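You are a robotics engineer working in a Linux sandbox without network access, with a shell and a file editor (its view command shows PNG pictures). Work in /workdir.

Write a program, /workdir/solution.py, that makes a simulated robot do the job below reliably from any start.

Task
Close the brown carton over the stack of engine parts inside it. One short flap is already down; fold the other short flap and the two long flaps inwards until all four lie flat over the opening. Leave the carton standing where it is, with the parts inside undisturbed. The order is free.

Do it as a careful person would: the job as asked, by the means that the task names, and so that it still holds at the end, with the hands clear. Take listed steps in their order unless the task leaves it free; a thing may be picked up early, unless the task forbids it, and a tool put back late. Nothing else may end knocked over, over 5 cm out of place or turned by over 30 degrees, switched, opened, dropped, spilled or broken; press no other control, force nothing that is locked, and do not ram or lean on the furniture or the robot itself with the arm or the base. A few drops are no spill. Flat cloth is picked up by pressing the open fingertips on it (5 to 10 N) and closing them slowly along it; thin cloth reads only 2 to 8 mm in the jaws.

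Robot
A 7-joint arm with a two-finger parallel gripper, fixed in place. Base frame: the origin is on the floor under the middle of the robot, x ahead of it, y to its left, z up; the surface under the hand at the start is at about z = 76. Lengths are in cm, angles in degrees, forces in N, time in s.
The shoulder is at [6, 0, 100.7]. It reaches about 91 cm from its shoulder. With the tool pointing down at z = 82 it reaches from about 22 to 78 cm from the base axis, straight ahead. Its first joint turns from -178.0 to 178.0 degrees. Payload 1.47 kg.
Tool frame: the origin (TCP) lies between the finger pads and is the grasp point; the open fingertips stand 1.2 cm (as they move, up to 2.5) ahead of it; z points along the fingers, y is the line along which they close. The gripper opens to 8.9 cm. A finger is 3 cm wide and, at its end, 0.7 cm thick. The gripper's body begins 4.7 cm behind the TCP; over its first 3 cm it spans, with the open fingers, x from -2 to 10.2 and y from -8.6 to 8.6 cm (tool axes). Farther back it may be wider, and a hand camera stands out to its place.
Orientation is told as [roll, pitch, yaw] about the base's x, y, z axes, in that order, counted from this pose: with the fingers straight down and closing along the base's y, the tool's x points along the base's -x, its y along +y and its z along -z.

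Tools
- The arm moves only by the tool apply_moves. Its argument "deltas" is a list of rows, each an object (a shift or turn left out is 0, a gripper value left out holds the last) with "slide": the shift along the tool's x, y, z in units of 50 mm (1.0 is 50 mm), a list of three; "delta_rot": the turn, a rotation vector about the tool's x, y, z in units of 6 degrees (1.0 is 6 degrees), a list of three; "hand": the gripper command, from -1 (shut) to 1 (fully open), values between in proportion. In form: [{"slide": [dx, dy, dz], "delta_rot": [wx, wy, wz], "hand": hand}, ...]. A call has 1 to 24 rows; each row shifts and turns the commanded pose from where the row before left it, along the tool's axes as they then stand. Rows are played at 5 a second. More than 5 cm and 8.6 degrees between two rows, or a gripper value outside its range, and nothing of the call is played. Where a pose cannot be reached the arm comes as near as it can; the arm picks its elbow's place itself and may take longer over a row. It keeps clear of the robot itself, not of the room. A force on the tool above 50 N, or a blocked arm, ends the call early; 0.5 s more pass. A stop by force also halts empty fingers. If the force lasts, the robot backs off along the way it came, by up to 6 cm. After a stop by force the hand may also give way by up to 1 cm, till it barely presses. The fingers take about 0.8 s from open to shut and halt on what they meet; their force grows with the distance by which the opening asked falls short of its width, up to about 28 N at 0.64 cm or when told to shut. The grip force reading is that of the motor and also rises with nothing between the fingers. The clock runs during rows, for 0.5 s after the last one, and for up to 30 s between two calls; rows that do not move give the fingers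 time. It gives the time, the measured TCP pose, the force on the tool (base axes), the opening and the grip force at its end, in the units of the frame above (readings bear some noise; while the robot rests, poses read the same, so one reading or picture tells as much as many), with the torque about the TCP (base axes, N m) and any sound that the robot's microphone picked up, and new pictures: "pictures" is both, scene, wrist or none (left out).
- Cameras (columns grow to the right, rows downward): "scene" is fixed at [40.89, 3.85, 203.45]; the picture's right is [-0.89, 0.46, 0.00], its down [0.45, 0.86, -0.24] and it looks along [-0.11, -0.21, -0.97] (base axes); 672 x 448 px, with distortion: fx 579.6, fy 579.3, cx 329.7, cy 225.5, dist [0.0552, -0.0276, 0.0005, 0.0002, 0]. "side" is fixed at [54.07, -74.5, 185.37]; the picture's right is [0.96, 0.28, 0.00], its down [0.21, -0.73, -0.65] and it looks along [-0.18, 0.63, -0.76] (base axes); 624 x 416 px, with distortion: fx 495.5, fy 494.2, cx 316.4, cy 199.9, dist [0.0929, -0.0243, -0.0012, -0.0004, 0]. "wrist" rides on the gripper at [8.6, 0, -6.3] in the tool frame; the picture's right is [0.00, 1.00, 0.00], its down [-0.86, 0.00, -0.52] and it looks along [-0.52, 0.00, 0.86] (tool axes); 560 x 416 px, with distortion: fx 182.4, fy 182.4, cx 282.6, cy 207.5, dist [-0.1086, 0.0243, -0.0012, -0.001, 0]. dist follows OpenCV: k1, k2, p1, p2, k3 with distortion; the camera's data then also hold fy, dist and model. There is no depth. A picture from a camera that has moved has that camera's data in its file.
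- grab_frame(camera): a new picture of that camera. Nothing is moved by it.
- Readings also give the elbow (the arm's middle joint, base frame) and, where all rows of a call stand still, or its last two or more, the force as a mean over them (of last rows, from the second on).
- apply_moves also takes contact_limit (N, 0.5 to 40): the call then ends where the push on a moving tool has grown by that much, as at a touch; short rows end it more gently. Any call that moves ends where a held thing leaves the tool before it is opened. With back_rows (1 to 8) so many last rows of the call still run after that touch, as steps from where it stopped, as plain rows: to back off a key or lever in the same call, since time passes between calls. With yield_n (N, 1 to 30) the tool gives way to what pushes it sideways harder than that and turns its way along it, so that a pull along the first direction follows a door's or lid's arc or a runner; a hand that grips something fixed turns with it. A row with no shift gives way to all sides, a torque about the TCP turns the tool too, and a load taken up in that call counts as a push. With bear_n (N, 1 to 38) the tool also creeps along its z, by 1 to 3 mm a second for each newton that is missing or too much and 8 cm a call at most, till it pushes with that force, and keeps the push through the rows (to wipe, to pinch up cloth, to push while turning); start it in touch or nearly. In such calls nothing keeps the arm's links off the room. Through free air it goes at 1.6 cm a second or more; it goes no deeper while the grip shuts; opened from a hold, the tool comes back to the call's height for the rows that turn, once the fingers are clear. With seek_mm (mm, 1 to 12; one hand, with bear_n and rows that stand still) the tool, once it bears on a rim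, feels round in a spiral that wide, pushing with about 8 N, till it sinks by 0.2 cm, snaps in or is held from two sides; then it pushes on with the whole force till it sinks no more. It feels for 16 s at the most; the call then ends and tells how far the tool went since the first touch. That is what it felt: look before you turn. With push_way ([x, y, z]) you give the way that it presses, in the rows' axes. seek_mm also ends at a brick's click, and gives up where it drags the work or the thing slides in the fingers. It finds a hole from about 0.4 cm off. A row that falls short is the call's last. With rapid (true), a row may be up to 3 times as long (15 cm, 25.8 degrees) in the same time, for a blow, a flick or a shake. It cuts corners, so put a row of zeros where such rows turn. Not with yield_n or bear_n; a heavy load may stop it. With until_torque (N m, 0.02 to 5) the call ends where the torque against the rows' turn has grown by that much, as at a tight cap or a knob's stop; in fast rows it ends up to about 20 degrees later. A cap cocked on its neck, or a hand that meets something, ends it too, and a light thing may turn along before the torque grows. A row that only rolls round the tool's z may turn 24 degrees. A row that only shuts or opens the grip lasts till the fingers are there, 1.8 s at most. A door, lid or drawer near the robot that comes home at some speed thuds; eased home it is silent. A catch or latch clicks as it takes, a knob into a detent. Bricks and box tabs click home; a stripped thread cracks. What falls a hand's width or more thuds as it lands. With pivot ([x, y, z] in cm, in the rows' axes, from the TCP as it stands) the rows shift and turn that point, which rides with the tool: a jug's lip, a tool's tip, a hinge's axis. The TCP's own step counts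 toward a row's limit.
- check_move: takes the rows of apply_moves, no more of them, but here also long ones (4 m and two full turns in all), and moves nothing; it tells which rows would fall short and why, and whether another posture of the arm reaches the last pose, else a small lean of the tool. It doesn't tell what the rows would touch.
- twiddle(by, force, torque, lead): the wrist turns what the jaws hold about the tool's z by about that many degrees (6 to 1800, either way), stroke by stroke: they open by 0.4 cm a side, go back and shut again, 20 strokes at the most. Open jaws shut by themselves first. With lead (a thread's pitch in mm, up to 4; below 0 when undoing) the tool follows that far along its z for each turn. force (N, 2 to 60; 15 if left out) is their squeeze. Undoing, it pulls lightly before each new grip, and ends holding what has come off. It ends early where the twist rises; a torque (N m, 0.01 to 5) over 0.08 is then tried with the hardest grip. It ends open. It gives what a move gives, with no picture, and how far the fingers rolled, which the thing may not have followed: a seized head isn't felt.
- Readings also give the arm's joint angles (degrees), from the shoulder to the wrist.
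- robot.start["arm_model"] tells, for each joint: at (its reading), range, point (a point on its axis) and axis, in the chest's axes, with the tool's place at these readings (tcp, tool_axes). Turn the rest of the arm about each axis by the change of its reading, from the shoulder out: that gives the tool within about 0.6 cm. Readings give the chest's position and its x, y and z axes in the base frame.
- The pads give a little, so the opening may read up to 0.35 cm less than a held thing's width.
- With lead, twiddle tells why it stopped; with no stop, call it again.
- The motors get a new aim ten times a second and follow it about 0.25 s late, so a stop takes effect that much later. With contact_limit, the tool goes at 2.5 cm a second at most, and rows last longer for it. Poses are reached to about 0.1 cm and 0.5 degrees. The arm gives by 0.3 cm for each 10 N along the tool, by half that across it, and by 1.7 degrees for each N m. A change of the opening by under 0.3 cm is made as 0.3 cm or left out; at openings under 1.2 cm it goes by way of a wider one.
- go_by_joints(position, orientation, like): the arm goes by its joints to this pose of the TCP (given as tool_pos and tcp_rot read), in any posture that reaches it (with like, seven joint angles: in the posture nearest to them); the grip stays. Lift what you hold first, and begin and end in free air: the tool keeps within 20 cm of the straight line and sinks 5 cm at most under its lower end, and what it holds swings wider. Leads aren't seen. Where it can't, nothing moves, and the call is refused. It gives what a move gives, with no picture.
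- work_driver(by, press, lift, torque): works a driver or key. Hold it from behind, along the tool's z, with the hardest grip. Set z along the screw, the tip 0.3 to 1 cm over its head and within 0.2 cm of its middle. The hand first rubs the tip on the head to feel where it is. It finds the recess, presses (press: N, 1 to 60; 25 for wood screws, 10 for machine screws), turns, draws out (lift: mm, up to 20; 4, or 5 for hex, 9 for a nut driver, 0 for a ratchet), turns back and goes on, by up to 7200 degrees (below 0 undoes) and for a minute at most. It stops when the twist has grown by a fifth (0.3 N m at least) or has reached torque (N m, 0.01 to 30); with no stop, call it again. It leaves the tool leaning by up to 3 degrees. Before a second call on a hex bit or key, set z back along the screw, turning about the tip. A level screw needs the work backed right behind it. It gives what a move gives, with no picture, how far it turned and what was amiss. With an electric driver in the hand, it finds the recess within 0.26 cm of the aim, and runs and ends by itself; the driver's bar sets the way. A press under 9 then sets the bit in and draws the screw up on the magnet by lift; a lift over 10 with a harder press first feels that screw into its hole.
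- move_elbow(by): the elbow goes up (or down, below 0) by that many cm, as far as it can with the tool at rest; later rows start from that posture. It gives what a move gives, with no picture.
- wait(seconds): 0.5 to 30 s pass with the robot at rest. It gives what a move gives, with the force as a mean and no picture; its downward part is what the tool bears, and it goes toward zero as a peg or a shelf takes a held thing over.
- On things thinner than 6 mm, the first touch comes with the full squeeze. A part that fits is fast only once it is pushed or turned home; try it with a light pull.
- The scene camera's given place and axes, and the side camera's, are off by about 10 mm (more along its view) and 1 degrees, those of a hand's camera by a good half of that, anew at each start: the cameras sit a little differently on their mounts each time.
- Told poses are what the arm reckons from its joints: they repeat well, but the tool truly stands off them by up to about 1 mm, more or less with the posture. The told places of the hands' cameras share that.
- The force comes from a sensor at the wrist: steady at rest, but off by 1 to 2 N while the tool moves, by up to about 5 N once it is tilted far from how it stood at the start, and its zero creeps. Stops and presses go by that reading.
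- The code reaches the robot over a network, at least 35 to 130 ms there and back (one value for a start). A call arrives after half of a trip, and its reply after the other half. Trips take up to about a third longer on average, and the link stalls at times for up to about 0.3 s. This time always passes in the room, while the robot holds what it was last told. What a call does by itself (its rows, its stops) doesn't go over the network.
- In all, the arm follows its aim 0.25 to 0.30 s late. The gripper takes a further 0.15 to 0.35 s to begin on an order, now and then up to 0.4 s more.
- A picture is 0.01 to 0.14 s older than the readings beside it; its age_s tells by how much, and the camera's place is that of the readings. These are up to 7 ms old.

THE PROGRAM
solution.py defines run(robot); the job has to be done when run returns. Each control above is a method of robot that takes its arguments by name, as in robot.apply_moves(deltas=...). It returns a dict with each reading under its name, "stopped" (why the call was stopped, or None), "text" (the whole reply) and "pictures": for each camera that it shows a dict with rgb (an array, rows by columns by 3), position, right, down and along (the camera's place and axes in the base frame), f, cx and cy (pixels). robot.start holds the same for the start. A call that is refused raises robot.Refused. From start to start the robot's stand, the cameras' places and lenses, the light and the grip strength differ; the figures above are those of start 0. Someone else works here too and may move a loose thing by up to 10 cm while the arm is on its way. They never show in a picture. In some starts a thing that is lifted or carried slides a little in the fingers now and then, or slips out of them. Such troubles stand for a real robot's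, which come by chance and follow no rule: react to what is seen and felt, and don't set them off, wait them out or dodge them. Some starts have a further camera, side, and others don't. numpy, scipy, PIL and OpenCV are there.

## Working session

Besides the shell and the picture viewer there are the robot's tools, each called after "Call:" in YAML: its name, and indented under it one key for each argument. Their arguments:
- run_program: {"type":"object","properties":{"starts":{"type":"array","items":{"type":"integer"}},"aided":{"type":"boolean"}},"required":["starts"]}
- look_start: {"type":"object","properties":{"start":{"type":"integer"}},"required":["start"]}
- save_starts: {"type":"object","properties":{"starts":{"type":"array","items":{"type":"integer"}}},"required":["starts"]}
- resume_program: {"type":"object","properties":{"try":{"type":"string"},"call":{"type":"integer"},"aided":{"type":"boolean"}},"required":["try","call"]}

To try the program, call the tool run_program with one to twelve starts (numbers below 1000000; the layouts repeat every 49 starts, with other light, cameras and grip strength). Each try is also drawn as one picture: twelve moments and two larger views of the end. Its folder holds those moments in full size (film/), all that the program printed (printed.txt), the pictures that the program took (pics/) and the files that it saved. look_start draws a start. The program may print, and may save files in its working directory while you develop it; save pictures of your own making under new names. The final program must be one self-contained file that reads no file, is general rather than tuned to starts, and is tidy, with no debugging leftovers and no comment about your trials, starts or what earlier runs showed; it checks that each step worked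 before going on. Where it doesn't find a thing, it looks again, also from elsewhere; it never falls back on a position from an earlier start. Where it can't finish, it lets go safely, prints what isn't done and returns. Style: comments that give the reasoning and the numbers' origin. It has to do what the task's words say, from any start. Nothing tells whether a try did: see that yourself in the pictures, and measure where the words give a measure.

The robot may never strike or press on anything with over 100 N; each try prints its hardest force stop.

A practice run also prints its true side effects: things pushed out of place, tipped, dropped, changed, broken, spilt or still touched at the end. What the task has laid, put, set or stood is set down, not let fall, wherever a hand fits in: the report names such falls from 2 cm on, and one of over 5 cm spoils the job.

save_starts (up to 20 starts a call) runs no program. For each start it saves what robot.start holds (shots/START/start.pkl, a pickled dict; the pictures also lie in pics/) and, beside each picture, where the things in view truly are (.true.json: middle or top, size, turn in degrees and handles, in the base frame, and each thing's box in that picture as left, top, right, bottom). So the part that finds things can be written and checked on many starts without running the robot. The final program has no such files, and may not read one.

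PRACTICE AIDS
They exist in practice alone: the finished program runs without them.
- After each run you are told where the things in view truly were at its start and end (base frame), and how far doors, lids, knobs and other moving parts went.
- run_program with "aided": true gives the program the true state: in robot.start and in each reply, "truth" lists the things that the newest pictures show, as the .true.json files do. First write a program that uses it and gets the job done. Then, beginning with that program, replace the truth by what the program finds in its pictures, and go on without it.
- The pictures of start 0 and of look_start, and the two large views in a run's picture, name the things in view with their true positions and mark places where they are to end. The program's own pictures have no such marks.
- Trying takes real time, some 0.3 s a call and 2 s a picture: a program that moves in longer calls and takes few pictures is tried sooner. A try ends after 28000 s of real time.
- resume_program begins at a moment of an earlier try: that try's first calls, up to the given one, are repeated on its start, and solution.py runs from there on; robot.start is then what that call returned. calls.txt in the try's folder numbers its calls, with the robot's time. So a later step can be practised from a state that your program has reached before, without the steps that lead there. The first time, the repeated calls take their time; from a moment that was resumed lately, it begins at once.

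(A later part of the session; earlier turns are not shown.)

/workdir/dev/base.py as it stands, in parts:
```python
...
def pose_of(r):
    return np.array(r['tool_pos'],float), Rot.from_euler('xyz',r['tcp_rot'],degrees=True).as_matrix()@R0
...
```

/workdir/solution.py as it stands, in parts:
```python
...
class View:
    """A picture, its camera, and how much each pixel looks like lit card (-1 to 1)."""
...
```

```bash
cd /workdir && wc -l solution.py && cat solution.py
```

```text
617 solution.py
"""Close the carton: fold the open short flap, then the two long flaps.

The shut fingers serve as one blunt finger. It goes behind (or under) a flap,
follows the flap's arc about its crease and ends by feeling the flap's stop.
Before and after each flap the hand's camera measures where the carton stands
and at what angles its flaps are, so a missed flap or a shifted carton simply
leads to another go.

Lengths are in cm, angles in degrees, forces in N, all in the base frame.
"""
import cv2
import numpy as np
from scipy.optimize import least_squares
from scipy.spatial.transform import Rotation

UP = np.array([0.0, 0.0, 1.0])

# The robot, from its description.
SHOULDER = np.array([6.0, 0.0, 100.7])
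TOOL_AT_ZERO = np.diag([-1.0, 1.0, -1.0])  # tool axes at roll = pitch = yaw = 0
CAMERA_IN_TOOL = np.array([8.6, 0.0, -6.3])
CAMERA_SLANT = 31.0                        # its view leans so far towards the fingers
TIP_AHEAD = 2.5                            # the shut fingertips, ahead of the TCP
TIP_HALF_X, TIP_HALF_Y = 1.5, 0.7          # two fingers side by side: 3 by 1.4 cm
# What the shut hand hides from its own camera, as two rectangles (corner and two
# sides, tool frame): the fingers and their linkage, with room for the mount's error.
HAND_SHAPE = np.array([[[1.5, -2.3, 3.3], [0, 4.6, 0], [0, 0, -6.0]],
                       [[1.5, -7.0, -1.2], [0, 14.0, 0], [0, 0, -8.0]]])

# The carton's own measures. Its place, turn, height and flap angles are measured.
NEAR, FAR, RIGHT, LEFT = FLAPS = range(4)  # as the robot sees them; also the folding order
NAMES = ("near short flap", "far short flap", "right long flap", "left long flap")
LENGTH, WIDTH = 39.9, 24.4                 # between opposite creases
SPAN = (24.4, 24.4, 39.7, 39.7)            # each flap along its crease
DEPTH = (12.8, 12.8, 12.1, 12.1)           # and from its crease to its free edge
SUNK = (0.35, 0.35, 0.0, 0.0)              # short flaps lie one card's thickness lower
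TOP_GUESS = 76.0 + 32.6                    # the bench plus the carton; only starts the fit
# Flap angles (0 is shut, 180 is spread out level) at the job's four stages.
STAGES = ((100, 0, 180, 180), (0, 0, 180, 180), (0, 0, 0, 180), (0, 0, 0, 0))

LOOKS_SHUT = 10.0   # a picture from above tells a flap's angle to about 4 degrees
GUARD_FORCE = 8.0   # a crease yields to under 1 N; a tilting wrist misreads by up to 5 N
TOUCH_FORCE = 3.0   # just over the 1 to 2 N by which the force is off in motion
TRIES_PER_FLAP = 4


class Trouble(Exception):
    """A step did not go as planned."""


def sin(degrees):
    return np.sin(np.radians(degrees))


def cos(degrees):
    return np.cos(np.radians(degrees))


def heading(degrees):
    return np.array([cos(degrees), sin(degrees), 0.0])


def tool_axes(x_about, z):
    """The orientation with the fingers along z and the camera towards x_about."""
    z = z / np.linalg.norm(z)
    y = np.cross(z, x_about)
    y /= np.linalg.norm(y)
    return np.column_stack([np.cross(y, z), y, z])


# ---------------------------------------------------------------- the carton

class Carton:
    """The middle of the carton's top, its turn, and its four flap angles."""

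    def __init__(self, state):
        self.state = np.array(state, float)
        self.centre, self.angles = self.state[:3], self.state[4:]
        self.yaw = self.state[3]
        self.ahead = heading(self.yaw)

    def crease(self, flap):
        """The middle of a flap's crease, and the level way out of the carton there."""
        left = np.array([-self.ahead[1], self.ahead[0], 0.0])
        out = (-self.ahead, self.ahead, -left, left)[flap]
        half = (LENGTH if flap in (NEAR, FAR) else WIDTH) / 2
        return self.centre + half * out - SUNK[flap] * UP, out

    def panel(self, flap):
        """A flap as a rectangle: a corner, the side along the crease, the other side."""
        middle, out = self.crease(flap)
        angle = self.angles[flap]
        side = SPAN[flap] * np.array([-out[1], out[0], 0.0])
        return middle - side / 2, side, DEPTH[flap] * (UP * sin(angle) - out * cos(angle))

    def panels(self):
        return np.array([self.panel(flap) for flap in FLAPS])

    def points(self, flaps, shares):
        """Points on the given flaps, each given as shares of its rectangle's sides."""
        panels = self.panels()[flaps]
        return panels[:, 0] + shares[:, :1] * panels[:, 1] + shares[:, 1:] * panels[:, 2]

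    def facing_away(self):
        """The same carton, told so that 'ahead' points away from the robot."""
        if self.ahead @ (self.centre - SHOULDER) >= 0:
            return self
        return Carton([*self.centre, self.yaw + 180, *self.angles[[FAR, NEAR, LEFT, RIGHT]]])


def border_marks():
    """Marks 1 cm apart round every flap: the flap, then as shares of its sides the
    mark, a point further along the edge and a point 1 cm beyond the edge."""
    marks = []
    for flap in FLAPS:
        size = np.array([SPAN[flap], DEPTH[flap]])
        for start, way, out in np.array([[(0, 0), (1, 0), (0, -1)], [(0, 1), (1, 0), (0, 1)],
                                         [(0, 0), (0, 1), (-1, 0)], [(1, 0), (0, 1), (1, 0)]]):
            for distance in np.arange(1, size @ way - 0.9):
                at = start + distance * way / size
                marks.append((flap, at, at + 0.5 * way / size, at + out / size))
    return [np.array(column) for column in zip(*marks)]


MARK_FLAP, MARK_AT, MARK_FURTHER, MARK_BEYOND = border_marks()


# -------------------------------------------------------------------- seeing

NO_SLIP = np.zeros(6)  # a camera's error on its mount: a shift and a turn, in its own axes


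class View:
    """A picture, its camera, and how much each pixel looks like lit card (-1 to 1)."""

    def __init__(self, picture, tool_pose=None):
        self.position = np.array(picture["position"], float)
        self.axes = np.array([picture[key] for key in ("right", "down", "along")], float)
        self.focal = np.array([picture["f"], picture.get("fy", picture["f"])])
        self.middle = np.array([picture["cx"], picture["cy"]])
        self.dist = np.array(picture.get("dist", np.zeros(5)), float)
        self.rgb = cv2.GaussianBlur(picture["rgb"].astype(np.float32), (0, 0), 1.0)

        # The room is mostly grey, so its median takes out the colour cast. Card is
        # then the most orange thing, and the flaps fill over 3 % of the picture.
        red, blue = self.rgb[..., 0], self.rgb[..., 2]
        orange = red / (np.median(red) + 1) - blue / (np.median(blue) + 1)
        typical = np.percentile(orange, 97)
        # The carton's inside is orange too, but it lies in the shade.
        bright = red / (np.median(red[orange >= typical]) + 1)
        likeness = np.minimum(orange / max(typical, 0.1) - 0.45, bright - 0.55)
        self.card = np.clip(4 * likeness, -1, 1).astype(np.float32)
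        # Where red is clipped by glare, a trace of yellow is all that is left of card.
        glare = (red > 240) & (red - blue > 30)
        self.card[glare] = np.maximum(self.card[glare], 0.5)

        self.hand = np.zeros((0, 3, 3))
        if tool_pose is not None:
            self.hand = HAND_SHAPE @ tool_pose[1].T
            self.hand[:, 0] += tool_pose[0]

    def project(self, points, slip=NO_SLIP):
        p = (points - self.position) @ self.axes.T
        p = p + slip[:3] + np.cross(np.radians(slip[3:]), p)
        flat = p[..., :2] / np.maximum(p[..., 2:], 1e-3)
        # Far outside the picture the lens model folds back; hold such points just outside.
        limit = 1.3 * np.linalg.norm(self.middle / self.focal)
        flat *= limit / np.maximum(np.linalg.norm(flat, axis=-1, keepdims=True), limit)
        x, y = flat[..., 0], flat[..., 1]
        r2 = x * x + y * y
        k1, k2, p1, p2, k3 = self.dist
        gain = 1 + r2 * (k1 + r2 * (k2 + r2 * k3))
        bent = np.stack([x * gain + 2 * p1 * x * y + p2 * (r2 + 2 * x * x),
                         y * gain + 2 * p2 * x * y + p1 * (r2 + 2 * y * y)], axis=-1)
        return bent * self.focal + self.middle

    def covered(self, points, panels, before=np.inf):
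        """Which points' lines of sight meet a rectangle within that share of their length."""
        rays = points - self.position
        hit = np.zeros(len(points), bool)
        for corner, a, b in panels:
            normal = np.cross(a, b)
            share = (corner - self.position) @ normal / (rays @ normal + 1e-9)
            spot = self.position + share[:, None] * rays - corner
            inside = (np.abs(spot @ a / (a @ a) - 0.5) < 0.5) & (np.abs(spot @ b / (b @ b) - 0.5) < 0.5)
            hit |= inside & (share > 0) & (share < before)
        return hit

    def paint(self, panels):
        """The pixels that these rectangles fill. Their sides are bent by the lens."""
        steps = np.linspace(0, 1, 8, endpoint=False)[:, None]
        mask = np.zeros(self.card.shape, np.uint8)
        for corner, a, b in panels:
            loop = corner + np.vstack([steps * a, a + steps * b, a + b - steps * a, b - steps * b])
            cv2.fillPoly(mask, [np.int32(np.round(self.project(loop)))], 1)
        return mask > 0


def sample(image, pixels):
    pixels = pixels.astype(np.float32)
    return cv2.remap(image, pixels[..., 0], pixels[..., 1], cv2.INTER_LINEAR)


def rough_places(view, around, radius):
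    """For each stage of the job, the (score, carton) that best explains the card in view.

    The picture is redrawn as seen from straight above, at the height of the carton's
    top. There the level flaps must be card and a 4 cm band beside them must not.
    """
    cell, half = 0.5, 32.0  # the spread carton's corners lie 31.5 cm from its middle
    ticks = np.arange(-radius - half, radius + half + cell / 2, cell)
    x, y = np.meshgrid(ticks, ticks)
    from_above = sample(view.card, view.project(around + np.stack([x, y, 0 * x], axis=-1)))
    size = int(2 * half / cell) + 1
    brush = cv2.getStructuringElement(cv2.MORPH_ELLIPSE, (17, 17))
    places = []
    for angles in STAGES:
        options = []
        for yaw in range(0, 360, 4):
            model = Carton([0, 0, 0, yaw, *angles])
            level, unknown = np.zeros((2, size, size), np.uint8)
            for flap, (corner, a, b) in enumerate(model.panels()):
                standing = 0 < angles[flap] < 180
                if standing:  # it may hide anything next to its crease
                    b = 5 * model.crease(flap)[1]
                shape = (corner + np.array([0 * a, a, a + b, b]))[:, :2]
                cv2.fillPoly(unknown if standing else level, [np.int32(np.round((shape + half) / cell))], 1)
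            band = cv2.dilate(level, brush) & ~level & ~unknown
            pattern = (level / level.sum() - band / band.sum()).astype(np.float32) / 2
            _, score, _, (i, j) = cv2.minMaxLoc(cv2.matchTemplate(from_above, pattern, cv2.TM_CCORR))
            options.append((score, yaw, around + [i * cell - radius, j * cell - radius, 0]))
        score, yaw, centre = max(options, key=lambda option: option[0])
        places.append((score, Carton([*centre, yaw, *angles]).facing_away()))
    return places


def with_best_angles(view, carton):
    """The carton with each flap turned to where it covers the most card in the picture."""
    carton = Carton(carton.state)
    card = view.card * ~view.paint(view.hand)
    for flap in (RIGHT, LEFT, NEAR, FAR):
        unclaimed = card * ~view.paint(np.delete(carton.panels(), flap, axis=0))
        # The present angle gets a start of about 10 cm2, so that a hidden flap stays put.
        scores = {carton.angles[flap]: unclaimed[view.paint([carton.panel(flap)])].sum() + 300}
        for angle in np.arange(0.5, 201, 4):
            carton.angles[flap] = angle
            scores[angle] = unclaimed[view.paint([carton.panel(flap)])].sum()
        carton.angles[flap] = max(scores, key=scores.get)
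    return carton


class Outline:
    """The edges that a picture shows within so many pixels of a carton's expected outline."""

    def __init__(self, view, carton, slip, within):
        points, further, beyond = (carton.points(MARK_FLAP, shares)
                                   for shares in (MARK_AT, MARK_FURTHER, MARK_BEYOND))
        pixels = view.project(points, slip)
        way = view.project(further, slip) - pixels
        way /= np.linalg.norm(way, axis=1, keepdims=True) + 1e-9
        # Card against card shows no edge: only the outline of all flaps together counts.
        panels = carton.panels()
        keep = ~(view.covered(beyond, panels) | view.covered(points, panels, before=0.999)
                 | view.covered(points, view.hand))
        margin = within + 4
        keep &= np.all((pixels > margin) & (pixels < np.array(view.card.shape[::-1]) - margin), axis=1)
        if not keep.any():
            raise Trouble("the carton is out of the picture")
        pixels, way = pixels[keep], way[keep]
        self.view, self.flaps, self.shares = view, MARK_FLAP[keep], MARK_AT[keep]
        self.across = way[:, ::-1] * [1, -1]

        # Take the strongest change of colour across each mark, nearer ones preferred.
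        steps = np.arange(-within - 1, within + 1.1, 0.5)
        lines = pixels[:, None] + steps[:, None] * self.across[:, None]
        colours = sum(sample(view.rgb, lines + aside * way[:, None]) for aside in (-2, 0, 2)) / 3
        change = np.linalg.norm(colours[:, 4:] - colours[:, :-4], axis=2)
        steps = steps[2:-2]
        best = np.argmax(change * np.exp(-0.5 * (steps / within) ** 2), axis=1)
        self.pixels = pixels + steps[best, None] * self.across
        self.found = change[np.arange(len(best)), best] > 12  # well above the smoothed grain

    def misses(self, carton, slip):
        """How many pixels each mark of that carton lies off its edge."""
        expected = self.view.project(carton.points(self.flaps, self.shares), slip)
        return np.sum((expected - self.pixels) * self.across, axis=1)


def fit(views, carton, top_spread):
    """Fit the carton's outline to the edges in pictures from the hand's camera.

    The camera's error on its mount (some 0.5 cm and 0.5 degrees) is fitted too: it
    turns with the hand, so pictures from two sides tell it from the carton's place.
    Gives the carton and, for each picture, which marks lie on an edge.
    """
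    start = np.r_[carton.state, NO_SLIP]
    spread = np.r_[5, 5, top_spread, 10, [10] * 4, [0.5] * 6]
    values = start
    for within in (12, 8, 5, 3):
        outlines = [Outline(view, Carton(values[:8]), values[8:], within) for view in views]
        soft = within / 4  # marks much further off than this are taken for clutter

        def cost(trial):
            model = Carton(trial[:8])
            off = np.concatenate([o.misses(model, trial[8:])[o.found] for o in outlines])
            # Neighbouring marks err together, so each is trusted to 3 pixels only.
            eased = np.sign(off) * soft * np.sqrt(np.log1p((off / soft) ** 2)) / 3
< truncated lines 310-314 >
...o.found & (np.abs(o.misses(carton, values[8:])) < 2) for o in outlines]


def convincing(on_edge):
    """At least 50 cm of outline in view, and most of it borne out by the picture."""
    return len(on_edge) >= 50 and on_edge.mean() >= 0.7


def recognise(view, around, top_spread):
    """The carton in a picture from above it, whatever its flaps' angles, or None."""
    fits = []
    for _, rough in rough_places(view, around, radius=20):
        try:
            fits.append(fit([view], rough, top_spread))
            # A flap may also have stayed halfway, which no stage foresees.
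            turned = with_best_angles(view, fits[-1][0])
            if np.abs(turned.angles - fits[-1][0].angles).max() > 5:
                turned.centre[2] = around[2]
                fits.append(fit([view], turned, top_spread))
        except Trouble:
            continue
    fits = [(2 * on_edge.sum() - len(on_edge), carton) for carton, (on_edge,) in fits if convincing(on_edge)]
    return max(fits, key=lambda rated: rated[0])[1] if fits else None


# -------------------------------------------------------------------- moving

class Arm:
    """Moves the shut hand through poses, each a (TCP, tool axes) pair."""

    def __init__(self, robot):
        self.robot = robot
        self.reading = robot.start

    def pose(self):
        turn = Rotation.from_euler("xyz", self.reading["tcp_rot"], degrees=True)
        return np.array(self.reading["tool_pos"], float), turn.as_matrix() @ TOOL_AT_ZERO

    def rows(self, poses, step, turn):
        """Rows of at most that step and turn along straight lines through the poses."""
        position, axes = self.pose()
        rows = []
        for goal, goal_axes in poses:
            shift = goal - position
            spin = Rotation.from_matrix(axes.T @ goal_axes).as_rotvec(degrees=True)
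            count = int(np.ceil(max(np.linalg.norm(shift) / step, np.linalg.norm(spin) / turn, 1)))
            for _ in range(count):  # a row's units are 5 cm and 6 degrees
                rows.append({"slide": (axes.T @ shift / count / 5).tolist(),
                             "delta_rot": (spin / count / 6).tolist(), "hand": -1})
                axes = axes @ Rotation.from_rotvec(spin / count, degrees=True).as_matrix()
            position = goal
        return rows

    def reaches(self, poses):
        reply = self.robot.check_move(deltas=self.rows(poses, step=100, turn=90))
        return "every row is in reach" in reply["text"]

    def play(self, poses, step=4.0, **options):
        """Go through the poses; gives why the arm stopped early, or None."""
        rows = self.rows(poses, step, turn=8.0)  # a row may have 5 cm and 8.6 degrees
        for first in range(0, len(rows), 24):
            self.reading = self.robot.apply_moves(deltas=rows[first:first + 24], **options)
            if self.reading["stopped"]:
                return self.reading["stopped"]
        return None

    def move(self, poses, **options):
        """Go through the poses and make sure of having arrived."""
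        stopped = self.play(poses, **options)
        if stopped:
            raise Trouble(f"the hand was held up ({stopped})")
        position, axes = self.pose()
        askew = np.degrees(Rotation.from_matrix(axes.T @ poses[-1][1]).magnitude())
        if np.linalg.norm(position - poses[-1][0]) > 1.5 or askew > 5:
            raise Trouble("the hand fell short of its aim")

    def feel_down(self, most):
        """Creep down by at most that far; True if the fingertips met something."""
        position, axes = self.pose()
        # 0.6 cm/s: in the 0.3 s that a stop takes, the push grows by only 6 N more.
        return bool(self.play([(position - most * UP, axes)], step=0.12, contact_limit=TOUCH_FORCE))

    def look(self, camera):
        picture = self.robot.grab_frame(camera=camera)["pictures"][camera]
        return View(picture, self.pose() if camera == "wrist" else None)


class Stroke:
    """The poses that fold one flap.

    The fingertips push at `along` cm ahead of the flap's middle, and the tool leans
    ahead by `lean`, which brings the wrist nearer to the robot.
    """

    INSET = 3.1       # of the fingertips from the free edge: several times the fit's error
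    CLEARANCE = 2.0   # between the fingers and the flap on the way in
    HAND_OVER = 18.0  # the flap's angle at which feeling takes over: 2.8 cm above its stop

    def __init__(self, carton, flap, along, lean):
        middle, self.out = carton.crease(flap)
        self.pivot = middle + along * carton.ahead
        self.radius = DEPTH[flap] - self.INSET
        self.ahead, self.lean = carton.ahead, lean
        # The hand's flat side faces the flap, so that it can serve as a ramp. Only at the
        # near flap does the camera lead instead, or the last joint would meet its limit.
        self.side = -1 if flap == NEAR else 1

        angle = max(carton.angles[flap], self.HAND_OVER)
        radial, normal = self.directions(angle)
        axes = self.axes(angle)
        back = self.side * axes[:, 0]
        # An overhanging flap's edge reaches the fingers' side before their tips reach the flap.
        gap = 1.0 + self.CLEARANCE
        if angle > 90:
            gap = max(gap, (self.CLEARANCE + self.INSET * radial @ back) / (normal @ back))
        entry = self.touching(angle)[0] + gap * normal
        # The way in is along the fingers, from 4 cm outside a level flap's edge.
        beside = entry - 9 * axes[:, 2] + 1.5 * back
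        edge_height = (self.pivot + DEPTH[flap] * radial)[2]
        self.poised = (np.r_[beside[:2], max(beside[2], edge_height + 6)], axes)
        self.way_in = [(beside, axes), (entry, axes)]
        count = 1 + int(np.ceil((angle - self.HAND_OVER) / 12))
        self.arc = [self.touching(a) for a in np.linspace(angle, self.HAND_OVER, count)]
        # From here the fingertips clear a standing flap by 4 cm and the camera sees the flap.
        inward = 6 * self.out if flap in (RIGHT, LEFT) and angle > 150 else np.zeros(3)
        self.lookout = (np.r_[(beside - inward)[:2], carton.centre[2] + 19], self.axes(90))

    def directions(self, angle):
        """For the flap at that angle: the way from crease to edge, and its outer face's normal."""
        return UP * sin(angle) - self.out * cos(angle), UP * cos(angle) + self.out * sin(angle)

    def axes(self, angle):
        # Slanted by 45 degrees to get under a level flap, upright once the flap stands.
        slant = np.clip((angle - 90) / 2, 0, 45)
        # Low over the carton, 20 degrees of lean keep the fingers' linkage 4 cm off the card.
        lean = np.interp(angle, [self.HAND_OVER, 90], [min(self.lean, 20), self.lean])
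        fingers = -self.out * sin(slant) - UP * cos(slant)
        return tool_axes(self.side * (self.out * cos(slant) - UP * sin(slant)),
                         fingers * cos(lean) + self.ahead * sin(lean))

    def touching(self, angle):
        """The pose in which the fingertips just touch the flap at that angle."""
        radial, normal = self.directions(angle)
        axes = self.axes(angle)
        tips = self.pivot + self.radius * radial + self.side * TIP_HALF_X * axes[:, 0]
        tips += normal * (tip_corner(axes, normal) - (tips - self.pivot) @ normal)
        return tips - TIP_AHEAD * axes[:, 2], axes


def tip_corner(axes, normal):
    """How far the fingertips' nearest corner stands out from their middle towards a face."""
    return TIP_HALF_X * abs(axes[:, 0] @ normal) + TIP_HALF_Y * abs(axes[:, 1] @ normal)


# ------------------------------------------------------------------- the job

class Job:
    def __init__(self, robot):
        self.robot = robot
        self.arm = Arm(robot)
        self.top, self.top_spread = TOP_GUESS, 2.0  # until a flap's stop has been felt
        self.carton = None
        self.overview = None  # the picture from above in which the carton was last seen
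        self.felt = set()     # flaps that the fingertips have found lying on their stop

    def get_ready(self):
        """Rise, shut the fingers and bring the last joint to the middle of its range.

        The camera then points away from the robot, and each long flap is a quarter
        turn from there.
        """
        position, axes = self.arm.pose()
        position[2] = max(position[2], self.top + 26)
        unwind = self.arm.reading["joint angles"][6]
        turns = [Rotation.from_euler("z", share * unwind, degrees=True).as_matrix() for share in (0, 0.5, 1)]
        self.arm.move([(position, turn @ axes) for turn in turns])

    def withdraw(self):
        """Back out along the fingers, as they came in, and rise above standing flaps."""
        position, axes = self.arm.pose()
        if position[2] > self.top + 17:
            return
        position = position - 8 * axes[:, 2]
        self.arm.play([(position, axes)], step=1.5)
        # Rising on a way that closes in on the shoulder stays within reach.
        inward = (SHOULDER - position) * [1, 1, 0]
        inward *= max(0.0, 1 - 45 / np.linalg.norm(inward)) / 2
        self.arm.play([(np.r_[(position + inward)[:2], max(position[2], self.top + 19)], axes)], step=2.0)

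    def places_to_look(self):
        """Where the carton was last seen, where the fixed cameras see card, then all round."""
        if self.carton is not None:
            yield self.carton.centre[:2]
        for camera in ("scene", "side"):
            if camera in self.robot.start["pictures"]:
                workspace = np.array([50.0, 0.0, self.top])
                places = rough_places(self.arm.look(camera), workspace, radius=50)
                yield max(places, key=lambda place: place[0])[1].centre[:2]
        for bearing in (0, -25, -50, 25, 50):
            yield (SHOULDER + 52 * heading(bearing))[:2]

    def survey(self):
        """Look straight down on the carton and measure it afresh."""
        for place in self.places_to_look():
            around = np.r_[place, self.top]
            away = place - SHOULDER[:2]
            ahead = np.r_[away / np.linalg.norm(away), 0]
            axes = tool_axes(ahead, ahead * sin(CAMERA_SLANT) - UP * cos(CAMERA_SLANT))
            # 36 cm up the whole carton is in view; 10 cm short of its middle its near end
            # shows past the fingers. At that height the camera gets 20 to 50 cm out.
            distance = np.clip(np.linalg.norm(away) - 10, 20, 50)
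            camera = np.r_[SHOULDER[:2], self.top + 36] + distance * ahead
            self.arm.move([(camera - axes @ CAMERA_IN_TOOL, axes)])
            self.overview = self.arm.look("wrist")
            carton = recognise(self.overview, around, self.top_spread)
            if carton is not None:
                self.carton = carton
                return
        self.carton = None
        raise Trouble("the carton was not found")

    def choose_stroke(self, flap):
        """The (along, lean) nearest to the flap's middle for which the arm reaches every pose."""
        # 5 cm off its middle a long flap still spans the gap between the short ones,
        # so nothing else can be what stops the fingertips there.
        options = ((0, 0), (0, 20)) if flap in (NEAR, FAR) else ((-5, 35), (-10, 35), (-15, 40))
        for along, lean in options:
            stroke = Stroke(self.carton, flap, along, lean)
            if self.arm.reaches([stroke.lookout, stroke.poised, *stroke.way_in, *stroke.arc[::2]]):
                return along, lean
        raise Trouble("it is out of reach")

    def fold(self, flap):
        choice = self.choose_stroke(flap)
        self.arm.move([Stroke(self.carton, flap, *choice).lookout])
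        # A second picture, just before the hand goes down, sharpens the measurement;
        # if it disagrees with the first, the carton has been moved meanwhile.
        start = Carton(self.carton.state)
        start.centre[2] = self.top
        carton, on_edge = fit([self.overview, self.arm.look("wrist")], start, self.top_spread)
        if not all(map(convincing, on_edge)) or np.linalg.norm(carton.centre - self.carton.centre) > 3:
            raise Trouble("the carton is no longer as it was seen from above")

        stroke = Stroke(carton, flap, *choice)
        self.arm.move([stroke.poised])
        self.arm.move(stroke.way_in, contact_limit=GUARD_FORCE)
        self.arm.move(stroke.arc, contact_limit=GUARD_FORCE)
        self.press_home(flap, carton.centre[2])

    def press_home(self, flap, top):
        """Ease the flap onto its stop, and check that the stop is at the rim's height."""
        # The stop is due in 2.8 cm; the parts lie some 20 cm further down.
        if not self.arm.feel_down(5.5):
            raise Trouble("the fingertips met no flap over the opening")
        # A real stop, unlike a flicker of the force reading, lets a second push get no deeper.
        for _ in range(4):
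            before = self.arm.pose()[0][2]
            if self.arm.feel_down(2.5) and before - self.arm.pose()[0][2] < 0.2:
                break
        else:
            raise Trouble("it has no firm stop")
        position, axes = self.arm.pose()
        felt_top = (position + TIP_AHEAD * axes[:, 2])[2] - tip_corner(axes, UP) + SUNK[flap]
        # Pictures alone give the height to about 1 cm, an earlier touch to 0.2 cm.
        if abs(felt_top - top) > (0.7 if self.felt else 2.0):
            raise Trouble(f"it stopped {felt_top - top:+.1f} cm off the rim's height")
        self.top, self.top_spread = felt_top, 0.2
        self.felt.add(flap)
        self.arm.move([(position + 2 * UP, axes)], step=1.0)

    def unfinished(self):
        """Flaps not seen shut, or not yet felt shut. The far one is given as down already."""
        if self.carton is None:
            return list(FLAPS)
        return [flap for flap in FLAPS
                if self.carton.angles[flap] > LOOKS_SHUT or (flap != FAR and flap not in self.felt)]

    def close_carton(self):
        self.get_ready()
        self.survey()
        tries = [0] * len(FLAPS)
        while self.unfinished():
            flap = self.unfinished()[0]
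            if tries[flap] == TRIES_PER_FLAP:
                raise Trouble(f"the {NAMES[flap]} would not lie flat")
            tries[flap] += 1
            try:
                self.fold(flap)
            except Trouble as trouble:
                print(f"The {NAMES[flap]} is not shut yet: {trouble}.")
            self.withdraw()
            self.survey()


def run(robot):
    job = Job(robot)
    try:
        job.close_carton()
        print("All four flaps lie flat and the hand is clear.")
    except (Trouble, robot.Refused) as trouble:
        left = ", ".join(NAMES[flap] for flap in job.unfinished())
        print(f"Not finished: {trouble}. Not confirmed shut: {left or 'none'}.")
        try:
            job.withdraw()
        except robot.Refused as refusal:
            print(f"The hand could not be drawn clear: {refusal}.")
```

```bash
cd /workdir && ls -la . dev runs && cat dev/t1.py && cat dev/ml.py
```

```text
.:
total 6828
drwxr-xr-x  7 agent agent    4096 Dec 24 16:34 .
drwxr-xr-x 22 root  root     4096 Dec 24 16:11 ..
drwxr-xr-x  2 agent agent    4096 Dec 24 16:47 dev
-rw-r--r--  1 agent agent 1505849 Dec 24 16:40 m.png
-rw-r--r--  1 agent agent 2812112 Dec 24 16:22 m_scene.png
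-rw-r--r--  1 agent agent 2598940 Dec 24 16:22 m_wrist.png
-rw-r--r--  1 agent agent     460 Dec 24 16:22 mont.py
drwxr-xr-x  2 agent agent    4096 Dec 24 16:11 pics
drwxr-xr-x 14 agent agent    4096 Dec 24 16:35 runs
drwxr-xr-x 62 agent agent    4096 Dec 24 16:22 shots
-rw-r--r--  1 agent agent   30126 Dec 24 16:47 solution.py
drwxr-xr-x  3 agent agent    4096 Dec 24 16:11 start0
-rw-r--r--  1 agent agent     584 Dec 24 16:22 tab.py

dev:
total 72
drwxr-xr-x 2 agent agent 4096 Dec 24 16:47 .
drwxr-xr-x 7 agent agent 4096 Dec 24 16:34 ..
-rw-r--r-- 1 agent agent 1414 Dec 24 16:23 base.py
-rw-r--r-- 1 agent agent 1289 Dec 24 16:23 e1.py
-rw-r--r-- 1 agent agent 3145 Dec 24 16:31 e2.py
-rw-r--r-- 1 agent agent 1039 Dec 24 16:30 e3.py
-rw-r--r-- 1 agent agent 1483 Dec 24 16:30 kin.py
-rw-r--r-- 1 agent agent  465 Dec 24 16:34 ml.py
-rw-r--r-- 1 agent agent 1043 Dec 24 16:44 r1.py
-rw-r--r-- 1 agent agent 1167 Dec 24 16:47 t1.py
-rw-r--r-- 1 agent agent  625 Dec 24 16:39 v1.py
-rw-r--r-- 1 agent agent  935 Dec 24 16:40 v2.py
-rw-r--r-- 1 agent agent  967 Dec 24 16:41 v3.py
-rw-r--r-- 1 agent agent  770 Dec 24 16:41 v4.py
-rw-r--r-- 1 agent agent 1492 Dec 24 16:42 v5.py
-rw-r--r-- 1 agent agent 9098 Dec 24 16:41 vis.py

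runs:
total 56
drwxr-xr-x 14 agent agent 4096 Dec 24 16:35 .
drwxr-xr-x  7 agent agent 4096 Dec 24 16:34 ..
drwxr-xr-x  4 agent agent 4096 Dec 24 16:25 004_start0
drwxr-xr-x  4 agent agent 4096 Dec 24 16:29 005_start2
drwxr-xr-x  4 agent agent 4096 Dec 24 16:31 006_start2
drwxr-xr-x  4 agent agent 4096 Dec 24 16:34 007_start2
drwxr-xr-x  4 agent agent 4096 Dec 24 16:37 008_start0
drwxr-xr-x  4 agent agent 4096 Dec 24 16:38 008_start1
drwxr-xr-x  4 agent agent 4096 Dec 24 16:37 008_start13
drwxr-xr-x  4 agent agent 4096 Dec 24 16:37 008_start21
drwxr-xr-x  4 agent agent 4096 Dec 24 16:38 008_start3
drwxr-xr-x  4 agent agent 4096 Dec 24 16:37 008_start37
drwxr-xr-x  4 agent agent 4096 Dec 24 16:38 008_start4
drwxr-xr-x  4 agent agent 4096 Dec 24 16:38 008_start5
import sys,pickle,json,time,glob; sys.path.insert(0,'dev'); sys.path.insert(0,'.')
from solution import *
from base import pose_of
np.set_printoptions(precision=1,suppress=True,linewidth=200)
def true_carton(T):
    c=(np.array(T['back']['pivot'])+T['front']['pivot'])/2
    return Carton([c[0],c[1],108.6,-13,T['left']['now'],0,T['front']['now'],T['back']['now']])
def err(c,t):
    e=c.state-t.state; e[3]=(e[3]+180)%360-180; return e
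if __name__=='__main__':
  rng=np.random.default_rng(0)
  for run in sorted(glob.glob('runs/00[78]_*')):
    d=pickle.load(open(run+'/log.pkl','rb')); print(run); L={l['tag']:l for l in d['log']}
    V=lambda t:View(L[t]['pictures']['wrist'],pose_of(L[t]['reading']))
    for a,b,sp in (('survey','near_high',2),('survey2','left_high',.2),('survey3',None,.2)):
        tc=true_carton(L[a]['truth']); v=V(a); t=time.time()
        c=recognise(v,tc.centre+np.r_[rng.uniform(-10,10,2),0],sp)
        if c is None: print(a,'NONE'); continue
        s='  %-8s %s %.1fs'%(a,err(c,tc),time.time()-t)
        if b:
            c2,g=fit([v,V(b)],c,sp); s+=' -> %s %s'%(err(c2,tc),['%d %.2f'%(len(k),k.mean()) for k in g])
        print(s)
import pickle,numpy as np,cv2,sys
d=pickle.load(open(sys.argv[1]+'/log.pkl','rb')); cam=sys.argv[2]
ims=[]
for L in d['log']:
    if L['tag'].endswith('_up'): continue
    im=cv2.resize(L['pictures'][cam]['rgb'][...,::-1],(400,296),interpolation=cv2.INTER_AREA).copy()
    cv2.putText(im,L['tag'],(5,20),0,0.7,(0,255,255),2); ims.append(im)
while len(ims)%4: ims.append(ims[0]*0)
cv2.imwrite('m.png',np.vstack([np.hstack(ims[i:i+4]) for i in range(0,len(ims),4)]))
```

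```bash
cd /workdir && sed -n 300,318p solution.py; python3 dev/t1.py; cat dev/base.py; python3 dev/ml.py runs/008_start3 wrist
```

```text
        outlines = [Outline(view, Carton(values[:8]), values[8:], within) for view in views]
        soft = within / 4  # marks much further off than this are taken for clutter

        def cost(trial):
            model = Carton(trial[:8])
            off = np.concatenate([o.misses(model, trial[8:])[o.found] for o in outlines])
            # Neighbouring marks err together, so each is trusted to 3 pixels only.
            eased = np.sign(off) * soft * np.sqrt(np.log1p((off / soft) ** 2)) / 3
            return np.r_[eased, (trial - start) / spread]

        values = least_squares(cost, values, max_nfev=12).x
    carton = Carton(values[:8])
    return carton, [o.found & (np.abs(o.misses(carton, values[8:])) < 2) for o in outlines]


def convincing(on_edge):
    """At least 50 cm of outline in view, and most of it borne out by the picture."""
    return len(on_edge) >= 50 and on_edge.mean() >= 0.7

runs/007_start2
  survey   [ 0.   0.2 -0.6 -0.  -9.2 -0.9  0.5 -2.7] 1.5s -> [ -0.1   0.1  -0.5   0.2 -15.4  -0.7   0.4  -2.5] ['238 0.92', '113 0.99']
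  survey2  [ 0.   0.3 -0.   0.1  0.2 -0.9 -0.3 -1.1] 1.5s -> [-0.1 -0.1 -0.1 -0.   0.5 -0.9  0.1 -0.2] ['177 0.98', '91 0.99']
  survey3  [-0.1  0.4 -0.  -0.   0.   0.  -0.8 -0.1] 1.6s
runs/008_start0
  survey   [ -0.1  -0.4  -0.1   0.7 -38.1  -3.2  -1.4  -2.5] 1.6s -> [ -0.2  -0.3   0.    0.5 -38.6  -2.6  -0.9  -2.6] ['225 0.98', '55 0.51']
  survey2  [-0.3 -0.3  0.   0.7 -0.5 -1.8  1.  -0.8] 1.5s -> [ 0.  -0.1  0.1  0.6 -1.6 -2.3  0.9 -0.3] ['176 0.99', '91 1.00']
  survey3  [-0.3 -0.2  0.1  0.6 -0.1 -0.  -0.2 -0.2] 1.5s
runs/008_start1
  survey   [  0.2  -0.5   0.7  -0.  -25.6  -0.9   0.2  -1.2] 1.6s -> [  0.3  -0.5   0.3   0.1 -24.9  -1.8   0.3  -1.9] ['240 0.96', '75 0.83']
  survey2  [ 0.1 -0.5  0.1  0.  -1.3 -0.1  1.7 -1.8] 1.5s -> [-0.1  0.   0.2 -0.  -2.  -0.6  0.8 -0.6] ['177 1.00', '93 1.00']
  survey3  [ 0.1 -0.4  0.1 -0.1  0.  -0.   0.3 -0.1] 1.7s
runs/008_start13
  survey   [  0.1   0.   -0.5   0.3 -25.3  -0.4  -1.3  -2.2] 1.7s -> [ -0.   -0.1  -0.3   0.3 -25.5  -0.7  -0.   -2.7] ['247 0.92', '82 0.87']
  survey2  [ 0.  -0.1 -0.   0.3  0.2  0.   0.2 -1.2] 1.6s -> [-0.   0.  -0.   0.1  0.4 -0.1  0.1 -0.3] ['178 1.00', '92 1.00']
  survey3  [-0.1  0.1  0.   0.3  0.1  0.  -0.9 -0.8] 1.6s
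runs/008_start21
  survey   [-0.2  0.4  0.2  0.4 -6.7  0.3  0.6 -2.3] 1.5s -> [-0.1  0.4 -0.2  0.1 -0.5 -0.7  0.3 -2.9] ['234 0.93', '111 0.74']
  survey2  [-0.2  0.4  0.   0.2  0.   0.4  0.4 -2.1] 1.5s -> [-0.1  0.1  0.1  0.2  0.2  0.2  0.5 -0.7] ['177 0.99', '93 1.00']
  survey3  [-0.4  0.6  0.1  0.2 -0.  -0.  -0.6 -0.7] 1.7s
runs/008_start3
  survey   [  0.6   0.5  -0.6  -0.1 -36.6  -1.8   0.1  -2.8] 1.7s -> [  0.4   0.5  -0.5   0.2 -37.1  -1.3   0.   -1.9] ['250 0.93', '56 0.93']
  survey2  [   3.2   12.4   -0.     0.1   -0.1   -1.   180.7 -183.2] 1.6s -> [   2.7   11.9   -0.1    0.     1.9   -0.2  179.8 -182.5] ['192 0.98', '131 0.98']
  survey3  [ 0.5  0.7  0.  -0.1 -0.  -0.  -1.  -1. ] 1.6s
runs/008_start37
  survey   [ 0.1  0.3 -0.1  0.4 -5.9 -1.8  0.5 -2.5] 1.6s -> [ 0.3  0.4 -0.3  0.1 -3.5 -2.6  0.2 -2.7] ['234 0.93', '111 0.66']
  survey2  [   2.7   12.4    0.     0.3    0.1   -1.3  179.8 -184.8] 1.6s -> [   2.6   12.     0.     0.3   -2.3   -0.6  179.5 -185. ] ['189 0.97', '123 0.93']
  survey3  [0.  0.6 0.  0.2 0.  0.  0.2 0. ] 1.7s
runs/008_start4
  survey   [ 0.3 -0.2 -0.2 -0.1 21.8 -1.7  1.  -2.8] 1.7s -> [ 0.1 -0.3 -0.2  0.2 24.8 -1.7  0.6 -2.2] ['231 0.95', '111 0.58']
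  survey2  [ 0.2 -0.1  0.  -0.1  0.1 -1.1  0.1 -1. ] 1.7s -> [-0.1  0.  -0.  -0.2  0.2 -0.9  0.  -0.2] ['177 0.98', '92 1.00']
  survey3  [ 0.2  0.   0.  -0.1 -0.   0.  -0.3 -0.3] 1.8s
runs/008_start5
  survey   [  0.6  -1.1  -0.4   0.6 -36.6  -2.5  -0.3  -1.9] 1.8s -> [  0.2  -1.   -0.3   0.2 -37.1  -1.9   0.6  -1.9] ['253 0.91', '55 0.56']
  survey2  [   3.2   10.9   -0.     0.5   -0.4   -1.4  179.9 -182.5] 1.8s -> [   2.8   11.8   -0.1    0.3    1.8   -0.8  179.1 -182.5] ['193 0.97', '131 0.99']
  survey3  [ 0.6 -0.9  0.   0.4 -0.   0.  -0.6 -0.7] 1.7s
import numpy as np
from scipy.spatial.transform import Rotation as Rot
R0=np.diag([-1.,1,-1])
def pose_of(r):
    return np.array(r['tool_pos'],float), Rot.from_euler('xyz',r['tcp_rot'],degrees=True).as_matrix()@R0
def rpy(R): return Rot.from_matrix(R@R0.T).as_euler('xyz',degrees=True).tolist()
class Arm:
    def __init__(s,robot):
        s.robot=robot; s.last=robot.start; s.hand=1.0
    def pose(s): return pose_of(s.last)
    def rows(s,poses,step=4.0,turn=8.0):
        p,R=s.pose(); out=[]
        for q,Q in poses:
            q=np.asarray(q,float)
            w=Rot.from_matrix(R.T@Q).as_rotvec()
            n=max(1,int(np.ceil(max(np.linalg.norm(q-p)/step,np.degrees(np.linalg.norm(w))/turn))))
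            d=(q-p)/n; dR=Rot.from_rotvec(w/n).as_matrix()
            for i in range(n):
                out.append({'slide':(R.T@d/5).tolist(),'delta_rot':(np.degrees(w/n)/6).tolist(),'hand':s.hand})
                R=R@dR
            p=q
        return out
    def go(s,poses,step=4.0,turn=8.0,pictures='none',**kw):
        rows=s.rows(poses,step,turn)
        for i in range(0,len(rows),24):
            lastc=i+24>=len(rows)
            s.last=s.robot.apply_moves(deltas=rows[i:i+24],pictures=pictures if lastc else 'none',**kw)
            if s.last['stopped']: print('STOP',s.last['stopped']); break
        return s.last
def truth(r):
    return {t['name'].split()[0]:t for t in r.get('truth',[])}
```

View /workdir/m.png

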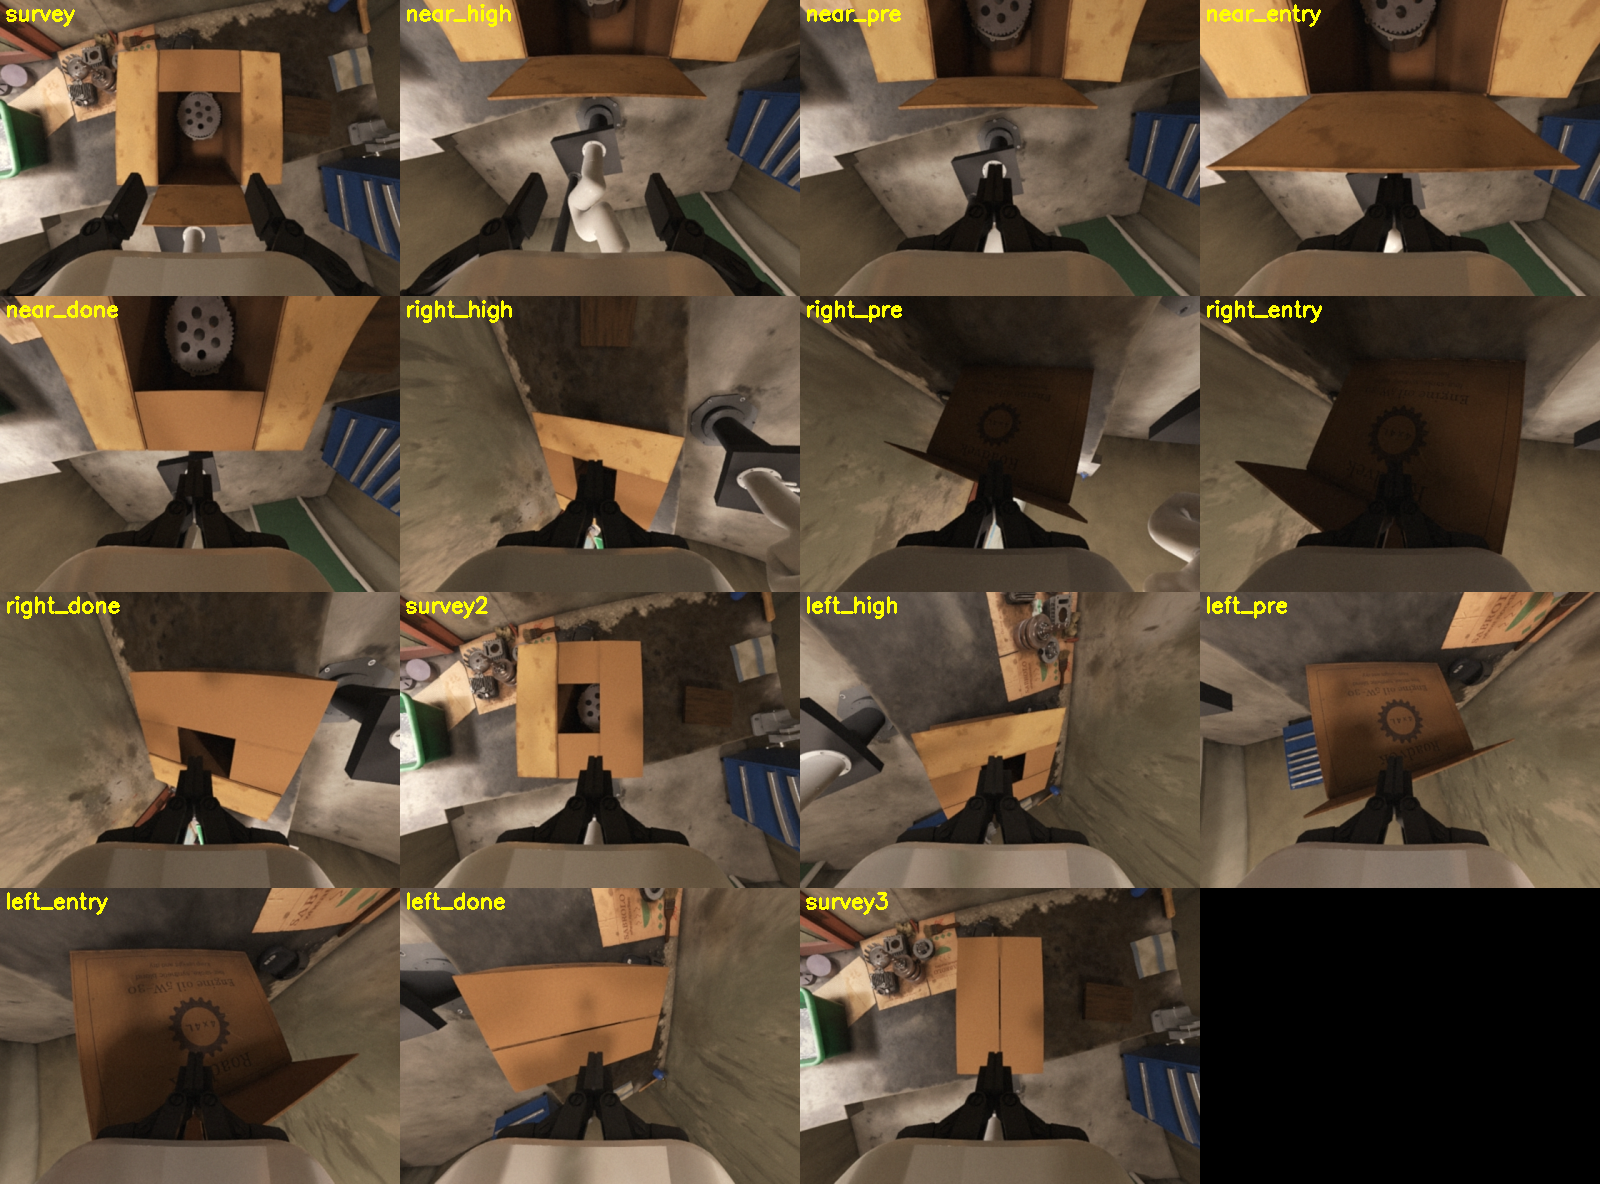

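```bash
cd /workdir && cat > dev/v6.py <<'EOF'
import sys,pickle,glob; sys.path.insert(0,'dev'); sys.path.insert(0,'.')
from solution import *
from base import pose_of
rows=[]
for run in sorted(glob.glob('runs/00[78]_*')):
    d=pickle.load(open(run+'/log.pkl','rb')); L={l['tag']:l for l in d['log']}
    v=View(L['survey']['pictures']['wrist'],pose_of(L['survey']['reading']))
    red,green,blue=[v.rgb[...,k]/(np.median(v.rgb[...,k])+1) for k in range(3)]
    hue=(red-blue)/(red+blue+0.1)
    f=lambda a:np.repeat(np.uint8(np.clip(a,0,1)*255)[...,None],3,2)
    crop=lambda a:cv2.resize(a[40:360,120:440],(200,200),interpolation=cv2.INTER_AREA)
    rows.append(np.vstack([crop(np.uint8(v.rgb[...,::-1])),crop(f((v.card+1)/2)),crop(f(hue/0.6))]))
    print(run,[np.round(hue[y,x],2) for y,x in ((290,280),(150,190),(100,280),(350,130),(200,480))],np.round(np.percentile(hue,[50,80,90,97]),2))
cv2.imwrite('m.png',np.hstack(rows))
EOF
python3 dev/v6.py
```

```text
runs/007_start2 [np.float32(0.29), np.float32(0.13), np.float32(0.2), np.float32(-0.04), np.float32(0.07)] [0.01 0.14 0.22 0.29]
runs/008_start0 [np.float32(0.28), np.float32(0.16), np.float32(0.22), np.float32(-0.04), np.float32(0.09)] [0.02 0.17 0.22 0.28]
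runs/008_start1 [np.float32(0.36), np.float32(0.14), np.float32(0.25), np.float32(-0.01), np.float32(0.11)] [0.05 0.18 0.25 0.36]
runs/008_start13 [np.float32(0.35), np.float32(0.17), np.float32(0.25), np.float32(-0.03), np.float32(0.09)] [0.02 0.18 0.24 0.32]
runs/008_start21 [np.float32(0.25), np.float32(0.11), np.float32(0.19), np.float32(-0.07), np.float32(0.06)] [-0.    0.14  0.21  0.27]
runs/008_start3 [np.float32(0.27), np.float32(0.16), np.float32(0.24), np.float32(-0.04), np.float32(0.06)] [0.01 0.17 0.23 0.27]
runs/008_start37 [np.float32(0.23), np.float32(-0.01), np.float32(0.18), np.float32(-0.07), np.float32(0.08)] [0.02 0.13 0.2  0.28]
runs/008_start4 [np.float32(0.23), np.float32(0.1), np.float32(0.2), np.float32(-0.07), np.float32(0.08)] [0.01 0.15 0.21 0.26]
runs/008_start5 [np.float32(0.26), np.float32(0.18), np.float32(0.23), np.float32(-0.05), np.float32(0.08)] [0.01 0.17 0.23 0.27]
```

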